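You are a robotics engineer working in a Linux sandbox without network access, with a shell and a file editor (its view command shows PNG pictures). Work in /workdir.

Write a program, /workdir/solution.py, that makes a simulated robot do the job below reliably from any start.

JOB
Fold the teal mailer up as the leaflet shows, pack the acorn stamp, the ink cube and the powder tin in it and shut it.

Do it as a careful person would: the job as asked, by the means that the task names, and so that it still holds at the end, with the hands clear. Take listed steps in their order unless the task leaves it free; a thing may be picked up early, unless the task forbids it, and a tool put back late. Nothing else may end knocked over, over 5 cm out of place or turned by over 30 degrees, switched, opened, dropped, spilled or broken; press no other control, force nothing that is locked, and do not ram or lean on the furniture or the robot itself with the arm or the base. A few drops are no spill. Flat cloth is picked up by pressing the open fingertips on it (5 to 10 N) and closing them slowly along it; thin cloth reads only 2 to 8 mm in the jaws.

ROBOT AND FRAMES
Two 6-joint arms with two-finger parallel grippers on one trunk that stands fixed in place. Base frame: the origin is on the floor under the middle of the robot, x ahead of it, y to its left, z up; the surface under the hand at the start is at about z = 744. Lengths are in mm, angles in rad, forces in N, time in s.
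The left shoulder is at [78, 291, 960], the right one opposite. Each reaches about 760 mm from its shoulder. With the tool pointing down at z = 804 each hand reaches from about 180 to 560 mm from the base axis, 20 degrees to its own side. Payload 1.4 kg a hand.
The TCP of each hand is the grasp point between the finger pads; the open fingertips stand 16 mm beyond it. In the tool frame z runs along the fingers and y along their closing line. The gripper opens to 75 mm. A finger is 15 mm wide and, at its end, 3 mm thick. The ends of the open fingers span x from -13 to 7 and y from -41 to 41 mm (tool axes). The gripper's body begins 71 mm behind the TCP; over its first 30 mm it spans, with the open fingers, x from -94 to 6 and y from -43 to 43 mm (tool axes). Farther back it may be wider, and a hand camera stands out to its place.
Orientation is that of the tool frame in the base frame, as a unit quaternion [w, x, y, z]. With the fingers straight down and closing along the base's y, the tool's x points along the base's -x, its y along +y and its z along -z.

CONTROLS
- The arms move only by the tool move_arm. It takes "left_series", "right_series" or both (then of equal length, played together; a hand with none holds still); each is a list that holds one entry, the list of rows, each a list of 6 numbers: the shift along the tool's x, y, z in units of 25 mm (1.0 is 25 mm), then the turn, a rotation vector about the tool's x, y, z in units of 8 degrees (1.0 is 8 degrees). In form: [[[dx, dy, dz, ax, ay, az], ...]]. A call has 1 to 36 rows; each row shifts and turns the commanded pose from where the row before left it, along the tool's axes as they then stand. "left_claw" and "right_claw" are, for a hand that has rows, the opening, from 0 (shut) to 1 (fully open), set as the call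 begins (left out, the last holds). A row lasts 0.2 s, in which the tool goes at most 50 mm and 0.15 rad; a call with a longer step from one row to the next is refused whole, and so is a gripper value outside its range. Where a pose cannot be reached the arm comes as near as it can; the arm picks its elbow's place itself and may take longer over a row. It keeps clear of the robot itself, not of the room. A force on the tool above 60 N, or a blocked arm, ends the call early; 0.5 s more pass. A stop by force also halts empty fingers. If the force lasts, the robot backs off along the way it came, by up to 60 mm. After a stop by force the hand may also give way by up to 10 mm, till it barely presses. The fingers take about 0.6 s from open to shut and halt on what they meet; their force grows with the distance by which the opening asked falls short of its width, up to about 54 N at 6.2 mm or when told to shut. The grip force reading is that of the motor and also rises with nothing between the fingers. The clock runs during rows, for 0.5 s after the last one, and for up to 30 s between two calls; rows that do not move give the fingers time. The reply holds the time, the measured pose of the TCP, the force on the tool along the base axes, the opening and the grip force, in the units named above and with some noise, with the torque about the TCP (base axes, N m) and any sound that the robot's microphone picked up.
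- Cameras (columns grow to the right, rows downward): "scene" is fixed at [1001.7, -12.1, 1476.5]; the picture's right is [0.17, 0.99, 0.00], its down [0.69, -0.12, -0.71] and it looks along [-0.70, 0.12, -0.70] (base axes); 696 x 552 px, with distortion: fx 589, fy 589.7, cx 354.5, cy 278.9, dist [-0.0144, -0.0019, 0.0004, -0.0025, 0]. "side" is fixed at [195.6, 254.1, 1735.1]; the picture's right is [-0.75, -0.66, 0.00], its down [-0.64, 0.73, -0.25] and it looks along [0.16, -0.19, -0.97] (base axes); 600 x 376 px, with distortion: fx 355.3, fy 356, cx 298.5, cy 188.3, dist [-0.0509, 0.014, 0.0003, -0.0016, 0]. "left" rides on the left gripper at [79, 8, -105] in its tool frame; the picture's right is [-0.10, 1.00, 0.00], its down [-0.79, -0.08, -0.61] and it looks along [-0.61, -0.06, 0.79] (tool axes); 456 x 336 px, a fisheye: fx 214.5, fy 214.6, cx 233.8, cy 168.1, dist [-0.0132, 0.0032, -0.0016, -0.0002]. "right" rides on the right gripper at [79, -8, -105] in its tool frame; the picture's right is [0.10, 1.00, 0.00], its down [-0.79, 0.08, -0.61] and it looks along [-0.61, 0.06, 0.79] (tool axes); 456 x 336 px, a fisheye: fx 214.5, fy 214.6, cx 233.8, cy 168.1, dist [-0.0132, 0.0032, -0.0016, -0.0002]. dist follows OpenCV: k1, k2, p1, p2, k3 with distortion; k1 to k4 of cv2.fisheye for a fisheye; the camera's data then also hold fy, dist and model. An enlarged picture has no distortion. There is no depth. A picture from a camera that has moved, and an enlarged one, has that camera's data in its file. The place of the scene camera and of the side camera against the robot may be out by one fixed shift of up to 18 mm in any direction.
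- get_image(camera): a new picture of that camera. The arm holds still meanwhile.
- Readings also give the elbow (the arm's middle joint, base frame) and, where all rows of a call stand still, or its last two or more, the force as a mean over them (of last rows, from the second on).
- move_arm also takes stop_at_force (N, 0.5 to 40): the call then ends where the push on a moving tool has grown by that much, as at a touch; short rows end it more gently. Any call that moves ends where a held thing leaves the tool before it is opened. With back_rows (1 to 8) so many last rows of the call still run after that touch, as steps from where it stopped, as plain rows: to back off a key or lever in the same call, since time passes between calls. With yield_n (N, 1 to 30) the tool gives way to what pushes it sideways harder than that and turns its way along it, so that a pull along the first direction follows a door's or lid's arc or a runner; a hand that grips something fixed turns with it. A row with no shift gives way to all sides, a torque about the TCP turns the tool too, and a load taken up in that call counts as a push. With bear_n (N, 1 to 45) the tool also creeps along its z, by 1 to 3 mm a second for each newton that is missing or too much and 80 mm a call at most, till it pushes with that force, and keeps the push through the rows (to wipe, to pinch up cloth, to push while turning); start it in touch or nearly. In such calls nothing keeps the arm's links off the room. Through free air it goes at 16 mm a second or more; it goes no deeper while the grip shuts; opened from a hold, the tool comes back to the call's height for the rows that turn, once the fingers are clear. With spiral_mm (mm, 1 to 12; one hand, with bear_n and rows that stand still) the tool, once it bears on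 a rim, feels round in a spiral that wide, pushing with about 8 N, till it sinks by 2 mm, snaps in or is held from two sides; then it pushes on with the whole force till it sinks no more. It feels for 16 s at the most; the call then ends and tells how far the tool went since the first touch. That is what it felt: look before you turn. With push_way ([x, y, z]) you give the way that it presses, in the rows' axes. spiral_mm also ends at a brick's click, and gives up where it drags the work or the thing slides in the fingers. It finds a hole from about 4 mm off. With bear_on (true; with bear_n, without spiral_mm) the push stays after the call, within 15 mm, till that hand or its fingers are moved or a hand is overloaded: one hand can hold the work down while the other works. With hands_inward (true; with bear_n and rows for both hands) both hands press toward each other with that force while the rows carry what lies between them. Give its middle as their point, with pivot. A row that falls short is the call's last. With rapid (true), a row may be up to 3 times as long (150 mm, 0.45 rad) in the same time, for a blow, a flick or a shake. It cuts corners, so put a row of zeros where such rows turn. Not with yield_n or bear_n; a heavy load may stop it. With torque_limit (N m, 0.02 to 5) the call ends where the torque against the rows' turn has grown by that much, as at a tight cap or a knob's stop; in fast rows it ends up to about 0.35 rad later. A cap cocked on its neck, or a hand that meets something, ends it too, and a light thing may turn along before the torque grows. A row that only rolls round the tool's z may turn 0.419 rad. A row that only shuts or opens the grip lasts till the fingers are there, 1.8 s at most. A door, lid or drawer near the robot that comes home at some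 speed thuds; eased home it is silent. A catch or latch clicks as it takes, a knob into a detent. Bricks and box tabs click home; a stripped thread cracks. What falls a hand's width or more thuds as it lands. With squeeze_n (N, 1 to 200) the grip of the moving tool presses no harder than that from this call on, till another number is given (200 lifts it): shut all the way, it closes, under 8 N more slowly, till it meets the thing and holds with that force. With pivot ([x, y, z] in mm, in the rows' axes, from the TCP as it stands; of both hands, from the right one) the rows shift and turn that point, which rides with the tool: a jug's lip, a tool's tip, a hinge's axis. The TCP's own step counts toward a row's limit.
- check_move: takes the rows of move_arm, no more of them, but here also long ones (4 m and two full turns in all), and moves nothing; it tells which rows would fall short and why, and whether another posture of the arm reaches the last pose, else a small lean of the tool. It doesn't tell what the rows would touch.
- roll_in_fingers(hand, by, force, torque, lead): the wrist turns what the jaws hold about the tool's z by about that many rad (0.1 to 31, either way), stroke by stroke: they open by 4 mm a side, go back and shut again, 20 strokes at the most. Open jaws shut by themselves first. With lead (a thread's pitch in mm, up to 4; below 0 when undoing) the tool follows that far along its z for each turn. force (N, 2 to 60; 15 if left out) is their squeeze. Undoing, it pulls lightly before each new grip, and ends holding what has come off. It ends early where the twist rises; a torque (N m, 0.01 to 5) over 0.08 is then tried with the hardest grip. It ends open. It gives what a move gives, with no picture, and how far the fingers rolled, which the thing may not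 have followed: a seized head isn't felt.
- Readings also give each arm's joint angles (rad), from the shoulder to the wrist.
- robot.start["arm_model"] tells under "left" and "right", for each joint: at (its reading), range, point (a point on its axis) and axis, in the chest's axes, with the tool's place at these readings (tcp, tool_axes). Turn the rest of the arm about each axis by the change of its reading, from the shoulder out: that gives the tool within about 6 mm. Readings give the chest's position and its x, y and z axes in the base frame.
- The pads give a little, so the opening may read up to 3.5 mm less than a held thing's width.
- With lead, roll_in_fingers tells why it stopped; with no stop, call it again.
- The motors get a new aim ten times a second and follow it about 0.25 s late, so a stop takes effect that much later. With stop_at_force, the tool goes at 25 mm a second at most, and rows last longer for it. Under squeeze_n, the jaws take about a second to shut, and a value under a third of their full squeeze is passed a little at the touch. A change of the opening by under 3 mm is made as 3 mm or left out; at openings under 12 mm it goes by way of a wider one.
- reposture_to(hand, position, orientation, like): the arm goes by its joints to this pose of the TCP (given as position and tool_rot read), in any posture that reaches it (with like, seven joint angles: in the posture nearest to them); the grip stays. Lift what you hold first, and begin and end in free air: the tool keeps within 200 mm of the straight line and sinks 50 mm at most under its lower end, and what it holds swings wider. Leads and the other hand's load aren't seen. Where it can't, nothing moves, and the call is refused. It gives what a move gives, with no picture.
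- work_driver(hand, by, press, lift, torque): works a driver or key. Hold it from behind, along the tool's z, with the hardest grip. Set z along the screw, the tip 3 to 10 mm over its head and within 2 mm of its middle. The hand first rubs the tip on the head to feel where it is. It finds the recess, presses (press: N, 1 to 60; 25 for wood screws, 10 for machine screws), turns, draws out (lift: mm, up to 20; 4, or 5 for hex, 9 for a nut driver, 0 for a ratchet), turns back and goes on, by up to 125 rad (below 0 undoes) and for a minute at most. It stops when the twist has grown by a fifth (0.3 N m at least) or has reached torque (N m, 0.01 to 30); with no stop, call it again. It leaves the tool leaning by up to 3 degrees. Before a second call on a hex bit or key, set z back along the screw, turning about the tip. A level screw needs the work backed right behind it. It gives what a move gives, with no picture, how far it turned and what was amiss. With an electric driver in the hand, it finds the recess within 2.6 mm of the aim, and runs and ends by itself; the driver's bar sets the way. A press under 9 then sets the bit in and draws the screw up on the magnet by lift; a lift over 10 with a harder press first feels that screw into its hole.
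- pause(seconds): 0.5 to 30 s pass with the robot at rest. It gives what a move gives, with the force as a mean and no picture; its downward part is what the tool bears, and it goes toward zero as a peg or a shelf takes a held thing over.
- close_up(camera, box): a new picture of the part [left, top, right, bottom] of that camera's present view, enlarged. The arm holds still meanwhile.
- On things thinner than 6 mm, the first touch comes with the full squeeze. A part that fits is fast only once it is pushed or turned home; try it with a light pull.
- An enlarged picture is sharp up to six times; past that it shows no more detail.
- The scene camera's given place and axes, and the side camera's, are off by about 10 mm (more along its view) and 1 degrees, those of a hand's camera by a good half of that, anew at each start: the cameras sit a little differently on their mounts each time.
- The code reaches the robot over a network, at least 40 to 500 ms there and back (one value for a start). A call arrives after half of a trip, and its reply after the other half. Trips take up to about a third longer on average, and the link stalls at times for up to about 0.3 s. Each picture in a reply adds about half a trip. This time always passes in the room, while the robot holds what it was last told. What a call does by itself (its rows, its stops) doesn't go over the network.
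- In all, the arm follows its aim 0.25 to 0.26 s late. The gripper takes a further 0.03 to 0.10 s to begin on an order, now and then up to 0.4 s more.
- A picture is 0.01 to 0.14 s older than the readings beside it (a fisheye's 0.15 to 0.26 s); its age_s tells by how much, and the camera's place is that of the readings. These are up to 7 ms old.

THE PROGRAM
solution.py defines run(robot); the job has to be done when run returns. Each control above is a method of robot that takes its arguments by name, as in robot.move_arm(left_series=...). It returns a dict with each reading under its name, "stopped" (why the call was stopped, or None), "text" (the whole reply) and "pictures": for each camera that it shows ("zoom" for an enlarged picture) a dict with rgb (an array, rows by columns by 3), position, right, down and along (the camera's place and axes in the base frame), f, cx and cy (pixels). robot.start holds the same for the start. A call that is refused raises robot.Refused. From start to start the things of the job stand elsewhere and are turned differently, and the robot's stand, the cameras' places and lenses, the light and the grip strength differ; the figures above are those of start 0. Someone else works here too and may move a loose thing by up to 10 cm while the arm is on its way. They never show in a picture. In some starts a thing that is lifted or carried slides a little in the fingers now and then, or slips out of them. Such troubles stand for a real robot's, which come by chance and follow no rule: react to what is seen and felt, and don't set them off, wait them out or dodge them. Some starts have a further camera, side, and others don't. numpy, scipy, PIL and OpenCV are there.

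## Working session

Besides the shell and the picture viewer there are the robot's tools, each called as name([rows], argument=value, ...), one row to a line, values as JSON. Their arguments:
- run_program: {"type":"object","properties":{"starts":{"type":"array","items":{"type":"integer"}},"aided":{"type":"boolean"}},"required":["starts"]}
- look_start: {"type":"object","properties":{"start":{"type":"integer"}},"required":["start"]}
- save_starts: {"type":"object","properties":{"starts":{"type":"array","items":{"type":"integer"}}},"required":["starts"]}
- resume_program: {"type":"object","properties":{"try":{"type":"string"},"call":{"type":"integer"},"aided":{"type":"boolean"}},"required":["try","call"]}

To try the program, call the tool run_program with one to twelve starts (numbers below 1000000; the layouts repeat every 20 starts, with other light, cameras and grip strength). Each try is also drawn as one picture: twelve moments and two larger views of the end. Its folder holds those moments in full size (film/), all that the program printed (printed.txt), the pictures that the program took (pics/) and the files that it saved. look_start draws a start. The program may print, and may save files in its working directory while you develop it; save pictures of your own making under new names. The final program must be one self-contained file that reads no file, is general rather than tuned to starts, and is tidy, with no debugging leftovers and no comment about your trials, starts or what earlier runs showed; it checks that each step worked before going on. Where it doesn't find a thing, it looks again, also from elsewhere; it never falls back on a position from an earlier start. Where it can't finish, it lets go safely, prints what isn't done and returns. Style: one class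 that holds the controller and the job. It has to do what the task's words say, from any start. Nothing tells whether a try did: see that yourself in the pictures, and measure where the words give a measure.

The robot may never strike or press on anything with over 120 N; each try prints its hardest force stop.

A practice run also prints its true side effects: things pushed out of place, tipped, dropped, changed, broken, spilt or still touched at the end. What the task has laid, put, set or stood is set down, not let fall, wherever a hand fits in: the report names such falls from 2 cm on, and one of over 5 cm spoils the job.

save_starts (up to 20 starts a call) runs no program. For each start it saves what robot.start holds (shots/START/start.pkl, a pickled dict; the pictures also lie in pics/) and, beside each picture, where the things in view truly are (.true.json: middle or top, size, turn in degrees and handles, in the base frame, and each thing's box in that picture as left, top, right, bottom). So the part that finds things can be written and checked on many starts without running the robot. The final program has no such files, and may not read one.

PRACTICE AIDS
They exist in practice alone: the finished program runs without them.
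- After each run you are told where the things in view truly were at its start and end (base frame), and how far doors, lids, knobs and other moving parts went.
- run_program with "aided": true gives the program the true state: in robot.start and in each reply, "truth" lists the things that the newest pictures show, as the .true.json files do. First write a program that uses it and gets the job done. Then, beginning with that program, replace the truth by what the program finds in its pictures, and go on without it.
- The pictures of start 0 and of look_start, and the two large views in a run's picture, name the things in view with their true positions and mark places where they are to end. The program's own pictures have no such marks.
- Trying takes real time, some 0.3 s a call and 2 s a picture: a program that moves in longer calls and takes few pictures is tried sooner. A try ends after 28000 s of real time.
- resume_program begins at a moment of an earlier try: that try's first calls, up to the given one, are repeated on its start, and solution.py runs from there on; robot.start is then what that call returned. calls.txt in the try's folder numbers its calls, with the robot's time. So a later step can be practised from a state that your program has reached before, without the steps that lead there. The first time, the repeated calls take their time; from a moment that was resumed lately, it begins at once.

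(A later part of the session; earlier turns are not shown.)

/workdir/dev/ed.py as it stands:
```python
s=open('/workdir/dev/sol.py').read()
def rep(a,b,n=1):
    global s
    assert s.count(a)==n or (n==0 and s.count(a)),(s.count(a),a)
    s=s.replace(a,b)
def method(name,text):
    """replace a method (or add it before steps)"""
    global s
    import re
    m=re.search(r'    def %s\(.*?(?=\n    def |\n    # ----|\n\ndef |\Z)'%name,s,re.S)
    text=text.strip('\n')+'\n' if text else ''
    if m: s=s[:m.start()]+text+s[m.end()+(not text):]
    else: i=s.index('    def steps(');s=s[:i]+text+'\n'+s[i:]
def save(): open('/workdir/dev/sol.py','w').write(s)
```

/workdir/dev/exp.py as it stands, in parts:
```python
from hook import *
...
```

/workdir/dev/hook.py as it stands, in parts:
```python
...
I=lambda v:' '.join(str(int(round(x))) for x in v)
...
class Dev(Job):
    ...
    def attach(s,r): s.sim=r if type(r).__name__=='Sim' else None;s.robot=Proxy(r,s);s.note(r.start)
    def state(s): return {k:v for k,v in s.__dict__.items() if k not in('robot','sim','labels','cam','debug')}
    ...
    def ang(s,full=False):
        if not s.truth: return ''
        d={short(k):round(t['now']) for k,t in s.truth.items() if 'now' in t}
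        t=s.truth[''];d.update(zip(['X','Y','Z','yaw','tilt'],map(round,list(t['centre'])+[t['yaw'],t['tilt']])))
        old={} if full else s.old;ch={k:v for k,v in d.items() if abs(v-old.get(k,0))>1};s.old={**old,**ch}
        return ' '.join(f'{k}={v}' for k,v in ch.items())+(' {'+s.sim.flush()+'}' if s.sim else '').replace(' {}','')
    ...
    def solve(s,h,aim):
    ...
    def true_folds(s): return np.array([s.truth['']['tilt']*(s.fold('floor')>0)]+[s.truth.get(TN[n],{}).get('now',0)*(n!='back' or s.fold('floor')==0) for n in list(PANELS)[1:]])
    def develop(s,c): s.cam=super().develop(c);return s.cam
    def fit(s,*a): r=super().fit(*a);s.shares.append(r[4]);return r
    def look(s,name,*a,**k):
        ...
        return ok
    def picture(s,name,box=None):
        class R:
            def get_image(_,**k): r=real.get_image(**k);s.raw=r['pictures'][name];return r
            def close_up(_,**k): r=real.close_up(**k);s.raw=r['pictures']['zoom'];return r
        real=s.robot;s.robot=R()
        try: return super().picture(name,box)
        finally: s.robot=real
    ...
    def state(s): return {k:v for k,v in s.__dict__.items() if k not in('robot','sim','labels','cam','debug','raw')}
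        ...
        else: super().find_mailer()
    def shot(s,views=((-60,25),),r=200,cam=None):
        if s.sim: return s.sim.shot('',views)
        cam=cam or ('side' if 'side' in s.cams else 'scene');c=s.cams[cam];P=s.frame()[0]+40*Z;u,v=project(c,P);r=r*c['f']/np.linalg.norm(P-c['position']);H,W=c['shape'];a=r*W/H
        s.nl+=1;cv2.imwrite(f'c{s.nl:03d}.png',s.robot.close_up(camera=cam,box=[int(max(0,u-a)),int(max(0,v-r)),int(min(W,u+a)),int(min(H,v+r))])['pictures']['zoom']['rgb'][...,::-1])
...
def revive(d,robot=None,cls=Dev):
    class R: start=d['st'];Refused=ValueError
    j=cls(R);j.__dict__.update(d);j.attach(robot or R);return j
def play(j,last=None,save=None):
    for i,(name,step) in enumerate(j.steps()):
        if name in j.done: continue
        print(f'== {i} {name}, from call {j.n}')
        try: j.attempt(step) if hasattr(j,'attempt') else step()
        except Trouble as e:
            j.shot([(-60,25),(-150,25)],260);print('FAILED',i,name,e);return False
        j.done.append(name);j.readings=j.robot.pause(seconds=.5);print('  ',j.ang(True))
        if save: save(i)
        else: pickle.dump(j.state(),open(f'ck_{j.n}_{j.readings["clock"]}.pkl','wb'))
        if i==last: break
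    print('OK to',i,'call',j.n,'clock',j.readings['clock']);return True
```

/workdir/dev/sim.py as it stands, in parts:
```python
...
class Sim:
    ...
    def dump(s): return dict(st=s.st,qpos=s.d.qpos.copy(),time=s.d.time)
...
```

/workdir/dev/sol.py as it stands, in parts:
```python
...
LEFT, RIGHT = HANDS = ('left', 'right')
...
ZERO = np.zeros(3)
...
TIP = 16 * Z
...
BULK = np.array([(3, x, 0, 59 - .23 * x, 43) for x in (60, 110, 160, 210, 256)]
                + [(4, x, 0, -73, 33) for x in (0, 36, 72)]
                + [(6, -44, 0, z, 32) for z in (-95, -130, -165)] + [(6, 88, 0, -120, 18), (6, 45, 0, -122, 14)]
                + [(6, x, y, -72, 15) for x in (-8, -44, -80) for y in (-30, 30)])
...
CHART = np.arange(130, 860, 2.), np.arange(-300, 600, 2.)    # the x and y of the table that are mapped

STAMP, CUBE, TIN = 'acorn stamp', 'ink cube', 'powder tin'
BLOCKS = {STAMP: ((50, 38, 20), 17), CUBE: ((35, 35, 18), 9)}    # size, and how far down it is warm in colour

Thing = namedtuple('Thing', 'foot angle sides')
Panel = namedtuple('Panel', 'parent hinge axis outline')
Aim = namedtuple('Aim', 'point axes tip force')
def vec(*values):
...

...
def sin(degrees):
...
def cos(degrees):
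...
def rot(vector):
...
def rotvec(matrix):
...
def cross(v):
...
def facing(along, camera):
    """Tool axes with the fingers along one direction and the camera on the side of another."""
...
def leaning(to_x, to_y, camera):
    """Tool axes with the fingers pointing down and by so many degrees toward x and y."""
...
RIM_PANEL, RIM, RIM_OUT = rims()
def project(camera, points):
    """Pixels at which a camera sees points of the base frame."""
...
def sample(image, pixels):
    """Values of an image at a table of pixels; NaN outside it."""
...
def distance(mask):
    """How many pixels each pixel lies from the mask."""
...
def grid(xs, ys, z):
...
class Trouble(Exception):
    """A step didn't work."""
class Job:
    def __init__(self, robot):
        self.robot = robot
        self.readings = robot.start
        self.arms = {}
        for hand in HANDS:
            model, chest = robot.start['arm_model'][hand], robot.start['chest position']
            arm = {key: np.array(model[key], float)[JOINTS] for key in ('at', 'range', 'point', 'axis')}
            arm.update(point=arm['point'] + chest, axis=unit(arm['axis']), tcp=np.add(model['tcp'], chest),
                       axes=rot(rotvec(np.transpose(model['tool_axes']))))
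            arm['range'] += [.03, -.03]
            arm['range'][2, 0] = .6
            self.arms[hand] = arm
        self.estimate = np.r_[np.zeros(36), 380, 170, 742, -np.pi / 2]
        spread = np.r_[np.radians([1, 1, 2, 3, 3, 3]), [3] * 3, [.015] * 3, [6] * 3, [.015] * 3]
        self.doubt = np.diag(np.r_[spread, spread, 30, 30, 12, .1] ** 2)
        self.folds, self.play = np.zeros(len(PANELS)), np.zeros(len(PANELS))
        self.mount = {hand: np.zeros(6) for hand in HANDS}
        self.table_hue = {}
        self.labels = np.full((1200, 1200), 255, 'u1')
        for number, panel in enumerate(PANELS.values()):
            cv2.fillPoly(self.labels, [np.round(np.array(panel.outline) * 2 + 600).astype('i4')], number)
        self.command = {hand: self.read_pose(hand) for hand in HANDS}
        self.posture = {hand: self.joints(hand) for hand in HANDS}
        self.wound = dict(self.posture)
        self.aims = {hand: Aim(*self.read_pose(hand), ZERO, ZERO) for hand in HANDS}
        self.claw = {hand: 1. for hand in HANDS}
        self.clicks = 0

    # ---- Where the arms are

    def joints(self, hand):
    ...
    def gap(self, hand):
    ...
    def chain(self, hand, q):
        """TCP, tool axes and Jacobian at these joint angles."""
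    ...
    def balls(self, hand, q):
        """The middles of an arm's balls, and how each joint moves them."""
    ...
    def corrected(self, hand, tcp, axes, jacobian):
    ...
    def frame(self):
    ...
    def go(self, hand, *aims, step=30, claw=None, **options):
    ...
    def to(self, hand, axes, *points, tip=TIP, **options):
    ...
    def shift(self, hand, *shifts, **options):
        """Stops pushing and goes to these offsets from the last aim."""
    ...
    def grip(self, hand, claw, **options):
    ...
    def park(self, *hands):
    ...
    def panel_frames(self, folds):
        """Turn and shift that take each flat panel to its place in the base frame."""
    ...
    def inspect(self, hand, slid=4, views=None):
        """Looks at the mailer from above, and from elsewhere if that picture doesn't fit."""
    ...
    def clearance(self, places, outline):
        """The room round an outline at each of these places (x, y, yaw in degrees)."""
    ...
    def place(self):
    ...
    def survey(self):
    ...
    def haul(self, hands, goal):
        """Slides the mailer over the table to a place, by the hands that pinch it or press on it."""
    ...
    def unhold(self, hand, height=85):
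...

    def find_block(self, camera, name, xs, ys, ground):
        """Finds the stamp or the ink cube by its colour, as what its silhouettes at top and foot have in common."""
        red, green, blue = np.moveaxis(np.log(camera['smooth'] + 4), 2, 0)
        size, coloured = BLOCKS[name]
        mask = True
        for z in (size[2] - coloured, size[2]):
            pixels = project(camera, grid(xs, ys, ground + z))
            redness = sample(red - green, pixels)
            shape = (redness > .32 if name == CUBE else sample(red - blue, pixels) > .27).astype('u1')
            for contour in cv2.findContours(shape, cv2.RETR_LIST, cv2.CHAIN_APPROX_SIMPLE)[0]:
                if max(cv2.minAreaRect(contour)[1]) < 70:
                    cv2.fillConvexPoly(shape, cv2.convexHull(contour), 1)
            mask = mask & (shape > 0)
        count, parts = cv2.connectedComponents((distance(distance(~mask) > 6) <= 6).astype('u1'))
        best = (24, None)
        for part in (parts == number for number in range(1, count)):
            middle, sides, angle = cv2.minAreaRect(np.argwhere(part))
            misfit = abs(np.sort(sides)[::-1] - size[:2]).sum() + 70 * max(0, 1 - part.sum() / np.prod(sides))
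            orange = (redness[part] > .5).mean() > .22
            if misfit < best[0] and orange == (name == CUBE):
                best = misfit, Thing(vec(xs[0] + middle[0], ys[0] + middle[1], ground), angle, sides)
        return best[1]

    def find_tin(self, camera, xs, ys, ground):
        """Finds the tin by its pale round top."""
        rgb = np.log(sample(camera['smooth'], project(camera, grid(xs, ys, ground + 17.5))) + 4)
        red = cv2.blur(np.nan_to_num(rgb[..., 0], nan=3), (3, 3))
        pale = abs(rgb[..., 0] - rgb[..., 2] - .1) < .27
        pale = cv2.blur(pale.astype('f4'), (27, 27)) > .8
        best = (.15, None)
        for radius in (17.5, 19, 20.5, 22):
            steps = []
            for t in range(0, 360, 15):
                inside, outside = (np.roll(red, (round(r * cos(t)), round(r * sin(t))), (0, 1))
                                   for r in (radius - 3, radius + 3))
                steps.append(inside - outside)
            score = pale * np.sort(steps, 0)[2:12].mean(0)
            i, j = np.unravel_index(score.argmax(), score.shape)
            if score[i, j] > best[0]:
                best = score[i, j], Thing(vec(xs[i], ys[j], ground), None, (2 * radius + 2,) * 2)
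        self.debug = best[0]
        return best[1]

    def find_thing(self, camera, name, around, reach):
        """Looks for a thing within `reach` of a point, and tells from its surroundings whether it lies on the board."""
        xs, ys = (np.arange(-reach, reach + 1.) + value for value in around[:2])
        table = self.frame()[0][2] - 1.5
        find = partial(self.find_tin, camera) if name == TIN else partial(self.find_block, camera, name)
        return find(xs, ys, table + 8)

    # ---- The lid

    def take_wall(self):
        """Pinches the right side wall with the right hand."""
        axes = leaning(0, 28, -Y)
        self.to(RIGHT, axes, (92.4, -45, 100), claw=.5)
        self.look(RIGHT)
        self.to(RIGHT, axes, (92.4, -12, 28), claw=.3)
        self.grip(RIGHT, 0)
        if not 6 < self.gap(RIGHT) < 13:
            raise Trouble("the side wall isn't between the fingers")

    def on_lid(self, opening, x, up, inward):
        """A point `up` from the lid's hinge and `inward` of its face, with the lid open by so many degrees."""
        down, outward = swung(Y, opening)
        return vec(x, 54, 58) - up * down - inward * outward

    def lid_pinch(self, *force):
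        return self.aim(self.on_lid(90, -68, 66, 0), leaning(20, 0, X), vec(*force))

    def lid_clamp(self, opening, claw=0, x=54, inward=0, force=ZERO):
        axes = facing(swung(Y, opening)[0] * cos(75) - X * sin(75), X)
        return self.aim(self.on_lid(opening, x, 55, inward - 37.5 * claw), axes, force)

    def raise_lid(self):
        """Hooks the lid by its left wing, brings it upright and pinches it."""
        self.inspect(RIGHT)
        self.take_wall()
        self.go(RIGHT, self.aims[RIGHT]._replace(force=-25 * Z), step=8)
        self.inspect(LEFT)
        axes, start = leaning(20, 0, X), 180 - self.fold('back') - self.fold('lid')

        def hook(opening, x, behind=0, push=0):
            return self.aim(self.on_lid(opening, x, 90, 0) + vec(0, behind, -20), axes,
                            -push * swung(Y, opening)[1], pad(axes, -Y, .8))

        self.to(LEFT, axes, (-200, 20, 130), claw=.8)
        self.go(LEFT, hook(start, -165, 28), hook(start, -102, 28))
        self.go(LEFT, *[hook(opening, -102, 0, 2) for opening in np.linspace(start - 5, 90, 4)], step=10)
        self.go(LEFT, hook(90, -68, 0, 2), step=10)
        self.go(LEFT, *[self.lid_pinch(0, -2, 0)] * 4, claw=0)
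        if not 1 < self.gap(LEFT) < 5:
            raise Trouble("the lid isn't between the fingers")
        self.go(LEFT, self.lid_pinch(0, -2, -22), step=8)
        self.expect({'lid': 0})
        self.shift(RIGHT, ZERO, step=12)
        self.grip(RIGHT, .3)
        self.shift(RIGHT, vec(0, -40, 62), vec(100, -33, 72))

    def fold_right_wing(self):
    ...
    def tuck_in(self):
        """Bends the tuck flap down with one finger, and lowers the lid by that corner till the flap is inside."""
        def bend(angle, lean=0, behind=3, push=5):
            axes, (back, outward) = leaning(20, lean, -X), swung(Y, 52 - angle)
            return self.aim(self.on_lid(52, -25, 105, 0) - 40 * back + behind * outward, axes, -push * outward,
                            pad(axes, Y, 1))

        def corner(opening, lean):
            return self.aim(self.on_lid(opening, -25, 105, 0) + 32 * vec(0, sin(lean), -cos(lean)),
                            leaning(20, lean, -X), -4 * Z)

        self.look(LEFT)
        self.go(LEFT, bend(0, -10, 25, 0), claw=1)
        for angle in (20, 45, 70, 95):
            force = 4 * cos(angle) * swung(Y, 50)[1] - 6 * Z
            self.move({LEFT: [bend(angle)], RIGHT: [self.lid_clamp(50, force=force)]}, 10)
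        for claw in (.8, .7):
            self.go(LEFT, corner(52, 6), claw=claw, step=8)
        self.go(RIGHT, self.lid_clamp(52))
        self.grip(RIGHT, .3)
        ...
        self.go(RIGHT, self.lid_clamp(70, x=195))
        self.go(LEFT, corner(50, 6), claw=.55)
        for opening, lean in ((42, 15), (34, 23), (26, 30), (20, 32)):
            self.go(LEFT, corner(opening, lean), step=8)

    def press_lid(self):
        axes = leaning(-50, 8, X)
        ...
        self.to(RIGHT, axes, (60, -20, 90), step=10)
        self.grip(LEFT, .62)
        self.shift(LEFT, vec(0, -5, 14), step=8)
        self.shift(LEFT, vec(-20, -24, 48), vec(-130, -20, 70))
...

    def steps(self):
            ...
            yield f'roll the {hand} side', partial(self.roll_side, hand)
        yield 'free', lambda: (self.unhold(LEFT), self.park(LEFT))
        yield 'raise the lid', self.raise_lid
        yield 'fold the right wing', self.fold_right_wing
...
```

```bash
cd /workdir/dev && python - <<'E'
from ed import *
method('find_block','''
    def find_block(self, camera, name, xs, ys, ground):
        """Finds the stamp or the ink cube by its colour, as what its silhouettes at top and foot have in common."""
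        red, green, blue = np.moveaxis(np.log(camera['smooth'] + 4), 2, 0)
        size, coloured = BLOCKS[name]
        mask = True
        for z in (size[2] - coloured, size[2]):
            pixels = project(camera, grid(xs, ys, ground + z))
            redness = sample(red - green, pixels)
            shape = (redness > .3 if name == CUBE else sample(red - blue, pixels) > .27).astype('u1')
            for contour in cv2.findContours(shape, cv2.RETR_LIST, cv2.CHAIN_APPROX_SIMPLE)[0]:
                if max(cv2.minAreaRect(contour)[1]) < 70:
                    cv2.fillConvexPoly(shape, cv2.convexHull(contour), 1)
            mask = mask & (shape > 0)
        count, parts = cv2.connectedComponents((distance(distance(~mask) > 6) <= 6).astype('u1'))
        for part in (parts == number for number in range(1, count)):
            middle, sides, angle = cv2.minAreaRect(np.argwhere(part))
            misfit = abs(np.sort(sides)[::-1] - size[:2]).sum() + 60 * max(0, 1 - part.sum() / (np.prod(sides) + 1))
            if ((redness[part] > .5).mean() > .22) == (name == CUBE):
                yield Thing(1.1 - misfit / 30, vec(xs[0] + middle[0], ys[0] + middle[1], ground), angle, sides)
''')
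rep("CUBE: ((35, 35, 18), 9)","CUBE: ((37, 37, 18), 11)")
method('find_tin','''
    def find_tin(self, camera, xs, ys, ground):
        """Finds the tin by its round top, which is lighter and creamier than what is round it."""
        red, _, blue = np.moveaxis(np.log(sample(camera['smooth'], project(camera, grid(xs, ys, ground + 18))) + 4), 2, 0)
        cream = cv2.blur(np.nan_to_num(red - blue), (5, 5))
        pale = cv2.blur((abs(cream - .2) < .2).astype('f4'), (27, 27)) > .75
        light = red + 2.5 * cream.clip(0, .2)
        for radius in (17.5, 19, 20.5, 22):
            inside, outside = (np.array([np.roll(light, (round(r * cos(t)), round(r * sin(t))), (0, 1))
                                         for t in range(0, 360, 15)]) for r in (radius - 3, radius + 3))
            score = cv2.blur(pale * np.sort(np.nan_to_num(inside - outside), 0)[2:12].mean(0), (3, 3))
            i, j = np.unravel_index(score.argmax(), score.shape)
            yield Thing(score[i, j], vec(xs[i], ys[j], ground), None, (44, 44))
''')
method('find_thing','''
    def find_thing(self, camera, name, around, reach):
        """The best match for a thing within `reach` of a point, or None."""
        xs, ys = (np.arange(-reach, reach + 1.) + value for value in around[:2])
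        ground = self.frame()[0][2] + 5
        found = self.find_tin(camera, xs, ys, ground) if name == TIN else self.find_block(camera, name, xs, ys, ground)
        return max((thing for thing in found if thing.match > .2), key=lambda thing: thing.match, default=None)

    def spot(self, names):
        """Looks over the table for these things, from as many places as it takes."""
        found = {}
        for x, y, lean in ((450, -190, 10), (370, -120, -12), (500, -290, 25), (500, -80, 25), (360, -330, -12)):
            self.go(RIGHT, Aim(vec(x, y, self.frame()[0][2] + 150), leaning(lean, 0, -X), TIP, ZERO), claw=1)
            camera = self.develop(self.picture(RIGHT))
            for name in names:
                thing = self.find_thing(camera, name, (x + 10, y), 260)
                if thing and (name not in found or thing.match > found[name].match):
                    found[name] = thing
            if all(name in found and found[name].match > .6 for name in names):
                break
        self.things.update(found)
        for name in set(names) - set(found):
            raise Trouble(f"the {name} isn't in view")

    def strain(self, hand, aim):
        """By how many mm and degrees the hand would miss an aim, and how near it would come to the mailer."""
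        before = self.posture[hand], self.wound[hand]
        self.posture[hand] = self.arms[hand]['at']
        self.solve(hand, aim)
        q, (self.posture[hand], self.wound[hand]) = self.posture[hand], before
        tcp, axes = self.corrected(hand, *self.chain(hand, q))
        turns, shifts = (part[RIM_PANEL] for part in self.panel_frames(self.folds))
        gaps = np.linalg.norm(np.einsum('nij,nj->ni', turns, RIM) + shifts - self.balls(hand, q)[0][:, None], axis=2)
        return (np.linalg.norm(tcp + axes @ aim.tip - aim.point) + np.degrees(np.linalg.norm(rotvec(axes @ aim.axes.T)))
                + max(0, (BULK[:, 4:] + 35 - gaps).max()))

    def best_grasp(self, name, lean):
        """How to take a thing across two opposite sides at about this lean: the aim, the lean and the width."""
        thing, grasps = self.things[name], []
        outward = thing.foot - self.arms[RIGHT]['point'][0]
        easy = np.degrees(np.arctan2(outward[1], outward[0]))
        ways = easy + vec(0, 35, -35, 70, -70) if thing.angle is None else thing.angle + vec(0, 90, 180, 270)
        for number, way in enumerate(ways):
            ahead, width = vec(cos(way), sin(way), 0), thing.sides[1 - number % 2]
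            tips = thing.foot + np.outer((-1, 1), np.cross(Z, ahead)) * (width / 2 + 12)
            crowding = sum(max(0, 30 - np.linalg.norm(tip - other.foot))
                           for tip in tips for other in self.things.values() if other is not thing)
            for tilt in lean + vec(0, 8, -10, 16, -20) if cos(way - easy) > -.2 else ():
                aim = Aim(thing.foot + 2 * ahead + (7 * sin(tilt) - 1) * Z,
                          facing(ahead * sin(tilt) - Z * cos(tilt), -ahead), TIP, ZERO)
                cost = self.strain(RIGHT, aim) + crowding + abs(tilt - lean) / 4 - 3 * cos(way - easy)
                grasps.append((cost, aim, tilt, width))
        return min(grasps, key=lambda grasp: grasp[0])[1:]

    def pick(self, name, lean):
        """Takes a thing up, once a look from just above shows it where it was thought to be. Gives the lean."""
        for _ in range(5):
            thought, aim = self.things[name], self.best_grasp(name, lean)[0]
            self.go(RIGHT, aim._replace(point=aim.point + 52 * Z), claw=1)
            seen = self.find_thing(self.develop(self.picture(RIGHT)), name, thought.foot, 150)
            if seen is None:
                self.spot([name])
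                continue
            self.things[name] = seen
            if np.linalg.norm(seen.foot - thought.foot) < 15:
                break
        aim, lean, width = self.best_grasp(name, lean)
        self.go(RIGHT, aim._replace(point=aim.point + 40 * Z), claw=min(1, (width + 20) / 75))
        self.go(RIGHT, aim, step=10)
        self.grip(RIGHT, 0, squeeze_n=18)
        if abs(self.gap(RIGHT) - width + 2) > 10:
            raise Trouble(f"the {name} isn't between the fingers")
        self.shift(RIGHT, 42 * Z, step=15)
        return lean

    def pack(self, name):
        """Sets a thing down in the box: the cube in the middle, the farther of the others on the left."""
        if name not in self.things:
            self.spot([name])
        x = self.slots[name]
        lean = self.pick(name, 26 - x / 10)
        del self.things[name]
        axes, width = leaning(-np.clip(lean, 15, 37 - x / 5), 0, X), self.gap(RIGHT)
        self.to(RIGHT, axes, (175, -10, 50), (140, 0, 78), (x + 10, 0, 78), step=20)
        if width < 12 or self.gap(RIGHT) < 12:
            raise Trouble(f'the {name} slipped out')
        if not self.look(RIGHT, search=True):
            self.inspect(RIGHT)
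        self.to(RIGHT, axes, (x, 1, 76))
        self.to(RIGHT, axes, (x, 1, 25), (x, 1, 12), (x, 1, 5), step=12)
        if self.gap(RIGHT) < 12:
            raise Trouble(f'the {name} slipped out')
        self.grip(RIGHT, (self.gap(RIGHT) + 7) / 75, squeeze_n=200)
        self.to(RIGHT, axes, (x + 5, 1, 85), step=15)
        self.to(RIGHT, axes, (175, -10, 100))

    def ready_box(self):
        """Draws the box toward the things, as far as there is room, and finds them."""
        self.unhold(LEFT)
        self.park(LEFT)
        self.inspect(RIGHT)
        goal = self.best_place(RIM.clip((-98, -56, 0), (98, 195, 0)) * (1.5, 1, 1), vec(382, 110, -84), vec(15, 40, 8))
        if np.linalg.norm((goal - self.place()) / (15, 35, 8)) > 1:
            self.take_wall()
            self.haul([RIGHT], goal)
            self.leave_wall()
        self.spot(THINGS)
        near, far = sorted((STAMP, TIN), key=lambda name: np.linalg.norm(self.things[name].foot - self.arms[RIGHT]['point'][0]))
        self.slots = {far: -48, CUBE: -1, near: 46}
''')
rep("Thing = namedtuple('Thing', 'foot angle sides')","Thing = namedtuple('Thing', 'match foot angle sides')")
rep("STAMP, CUBE, TIN = 'acorn","STAMP, CUBE, TIN = THINGS = 'acorn")
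rep("""        self.clicks = 0
""","""        self.clicks = 0
        self.room = None
        self.things, self.slots = {}, {}
""")
rep('''        self.shift(RIGHT, ZERO, step=12)
        self.grip(RIGHT, .3)
        self.shift(RIGHT, vec(0, -40, 62), vec(100, -33, 72))
''','''        self.leave_wall()
''')
rep('''    def on_lid(self''','''    def leave_wall(self):
        self.shift(RIGHT, ZERO, step=12)
        self.grip(RIGHT, .3)
        self.shift(RIGHT, vec(0, -40, 62), vec(100, -33, 72))

    def on_lid(self''')
rep("""        yield 'free', lambda: (self.unhold(LEFT), self.park(LEFT))
""","""        yield 'find the things', self.ready_box
        for name in THINGS:
            yield f'pack the {name}', partial(self.pack, name)
""")
rep('''        for claw in (.8, .7):
            self.go(LEFT, corner(52, 6), claw=claw, step=8)
''','''        for claw, lean in ((.8, 6), (.7, 10), (.6, 12)):
            self.go(LEFT, corner(52, lean), claw=claw, step=8)
''')
rep('''        self.go(LEFT, corner(50, 6), claw=.55)
        for opening, lean in ((42, 15), (34, 23), (26, 30), (20, 32)):''','''        for opening, lean in ((42, 21), (34, 28), (28, 32), (23, 34)):''')
rep("self.grip(LEFT, .62)\n        self.shift(LEFT, vec(0, -5, 14), step=8)","self.shift(LEFT, vec(0, -5, 14), step=5, claw=.66)")
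save()
s=open('hook.py').read()
s=s.replace("        if name in j.done: continue\n","        if j.done and i<=[n for n,_ in j.steps()].index(j.done[-1]): continue\n")
s=s.replace("j.attach(robot or R);return j","j.attach(robot or R);j.table_hue={h:v if np.ndim(v) else vec(1,1/v,1/v).astype('f4') for h,v in j.table_hue.items()};return j")
s=s.replace("    def shot(s,","""    def survey(s):
        if not s.sim: return super().survey()
        s.room=np.full([len(c) for c in CHART],99.)
    def lay_out(s):
        if s.sim and os.environ.get('STAY'): return s.survey()
        super().lay_out()
    def best_place(s,*a):
        r=super().best_place(*a)
        if s.sim and os.environ.get('STAY')=='2': r=s.place()
        print('   place',I(s.place()),'->',I(r),'room',s.clearance(r[None],a[0]));return r
    def find_thing(s,c,n,*a):
        t=s.truth.get(n)
        if s.sim: return Thing(1,vec(*t['centre'][:2],s.z0+5),None if n==TIN else t['yaw'],t['size'][:2])
        r=super().find_thing(c,n,*a);s.nl+=1;pickle.dump((pickle.dumps(s.state()),s.raw,(n,a),s.truth),open(f'find{s.nl:03d}.pkl','wb'))
        print('   find',s.nl,n,r and f'{r.match:.2f} {I(r.foot[:2])} {I(r.sides)} a{r.angle and round(r.angle)}',t and I(t['centre'][:2]));return r
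    def shot(s,""")
s=s.replace("    def picture(s,name,box=None):\n","    def picture(s,name,box=None):\n        if s.sim: return\n").replace("def develop(s,c): s.cam=super().develop(c);return s.cam","def develop(s,c): return c and super().develop(c)")
s=s.replace("        old={} if full","""        Q=rot(np.radians(t['yaw'])*Z)
        for n in THINGS:
            if n in s.truth and np.linalg.norm(p:=np.subtract(s.truth[n]['centre'],t['centre'])@Q)<110: d.update(zip([n[0].upper()+c for c in 'xyzt'],map(round,[*p,s.truth[n].get('tilt',0)])))
        old={} if full""")
open('hook.py','w').write(s)
E
printf 'from hook import *\ndef run(robot): play(start(robot))\n' > exp.py; ./s -p 403,112,-121 > /tmp/o.txt; sed -n '/== 1 /,/== 3 /p;/== 14 /,/== 18 /p;/== 21 /,$p' /tmp/o.txt | cut -c1-150; tail -2 /tmp/o.txt
```

```text
== 1 lay the mailer out, from call 2
   place 403 112 -121 -> 385 130 -88 room [99.]
 751 L -115 -82 1 e 0 1 -1 F 0 0 6 g0 R 126 0 2 e 1 0 0 F 0 0 8 g0 |  {Rpad+/row:2 Rpad-/row:2 Lpad+/lfe:3 Lpad-/lfe:3}
 725 L -64 -150 1 e -7 7 -1 F -3 2 7 g0 R 104 38 2 e 5 -5 0 F 2 -2 8 g0 | X=385 Y=129 yaw=-94
 751 L -125 1 1 e 0 1 -1 F 0 1 7 g0 R 126 -1 2 e 1 -1 0 F 0 0 9 g0 |  {Rpad+/row:2 Rpad-/row:2 Lpad+/low:2 Lpad-/low:2}
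 725 L -125 -2 1 e 0 10 -1 F 0 3 7 g0 R 126 1 2 e 3 -11 0 F 1 -4 9 g0 | 
 753 L -125 1 71 e 0 1 -1 F 0 0 -1 g0 R 124 0 71 e -1 0 -1 F 0 0 -1 g0 | yaw=-92
   X=385 Y=129 Z=737 yaw=-92
== 2 raise the front wall, from call 15
 823 R 37 99 5 e 2 -1 -1 F 0 -1 31 g0 |  {Rpad-/bw:26 Rpad+/bw:4}
 787 L -28 -111 -1 e 2 0 0 F 1 -9 2 g53 |  {Lpad+/fw:4 Lpad-/table:2 Lpad-/fw:4}
 792 L -30 -104 44 e 0 1 0 F 1 -8 -1 g53 | fw=3 bw=14 X=387 Z=751 tilt=15
 792 L -29 -12 151 e 1 1 0 F 0 -7 6 g53 | bw=64 X=417 Z=786 tilt=65
 796 L -30 -16 162 e 0 1 -1 F -1 1 -1 g52 | fw=0 bw=26 X=391 Z=761 tilt=26
 836 L -30 -125 51 e 0 0 1 F -2 1 2 g52 | bw=24
 837 L -28 1 133 e 2 1 1 F 0 -5 1 g53 | fw=3 bw=68 X=420 Z=788 tilt=69 {Lpad-/fw:5}
 843 L -29 6 130 e 1 0 -1 F -1 -1 -2 g4 | fw=10 bw=66 X=418 tilt=67 {Lpad-/fw:43 Lpad+/fw:51}
 846 L -29 -32 99 e 1 2 2 F -1 -1 3 g4 | fw=44 bw=39 X=398 Z=772 tilt=39 {Lfin+/fw:10 Lfin-/fw:16}
 847 R 35 100 7 e 0 0 0 F 1 -2 1 g0 | X=401
 849 L -30 -51 32 e 0 3 1 F 0 2 1 g4 | fw=89 bw=27 X=388 Y=131 Z=738 tilt=1
   place 385 129 -92 -> 380 130 -84 room [99.]
 725 L -22 -57 32 e 1 5 1 F 1 2 2 g3 | X=386 yaw=-84
 855 R 138 -2 2 e 3 -2 -2 F 1 1 40 g0 | rwt=2 {Rpad+/row:38 Rpad-/row:5}
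 856 L -28 -66 28 e 2 1 0 F 3 2 -2 g3 | fw=65
 857 L -30 -67 28 e 0 0 0 F 0 0 -1 g38 | fw=59
   fw=59 bw=26 rwt=2 X=386 Y=130 Z=737 yaw=-85
== 3 crease the front wall, from call 43
FAILED 4 raise the back wall the lid's wing isn't between the fingers
real 15
```

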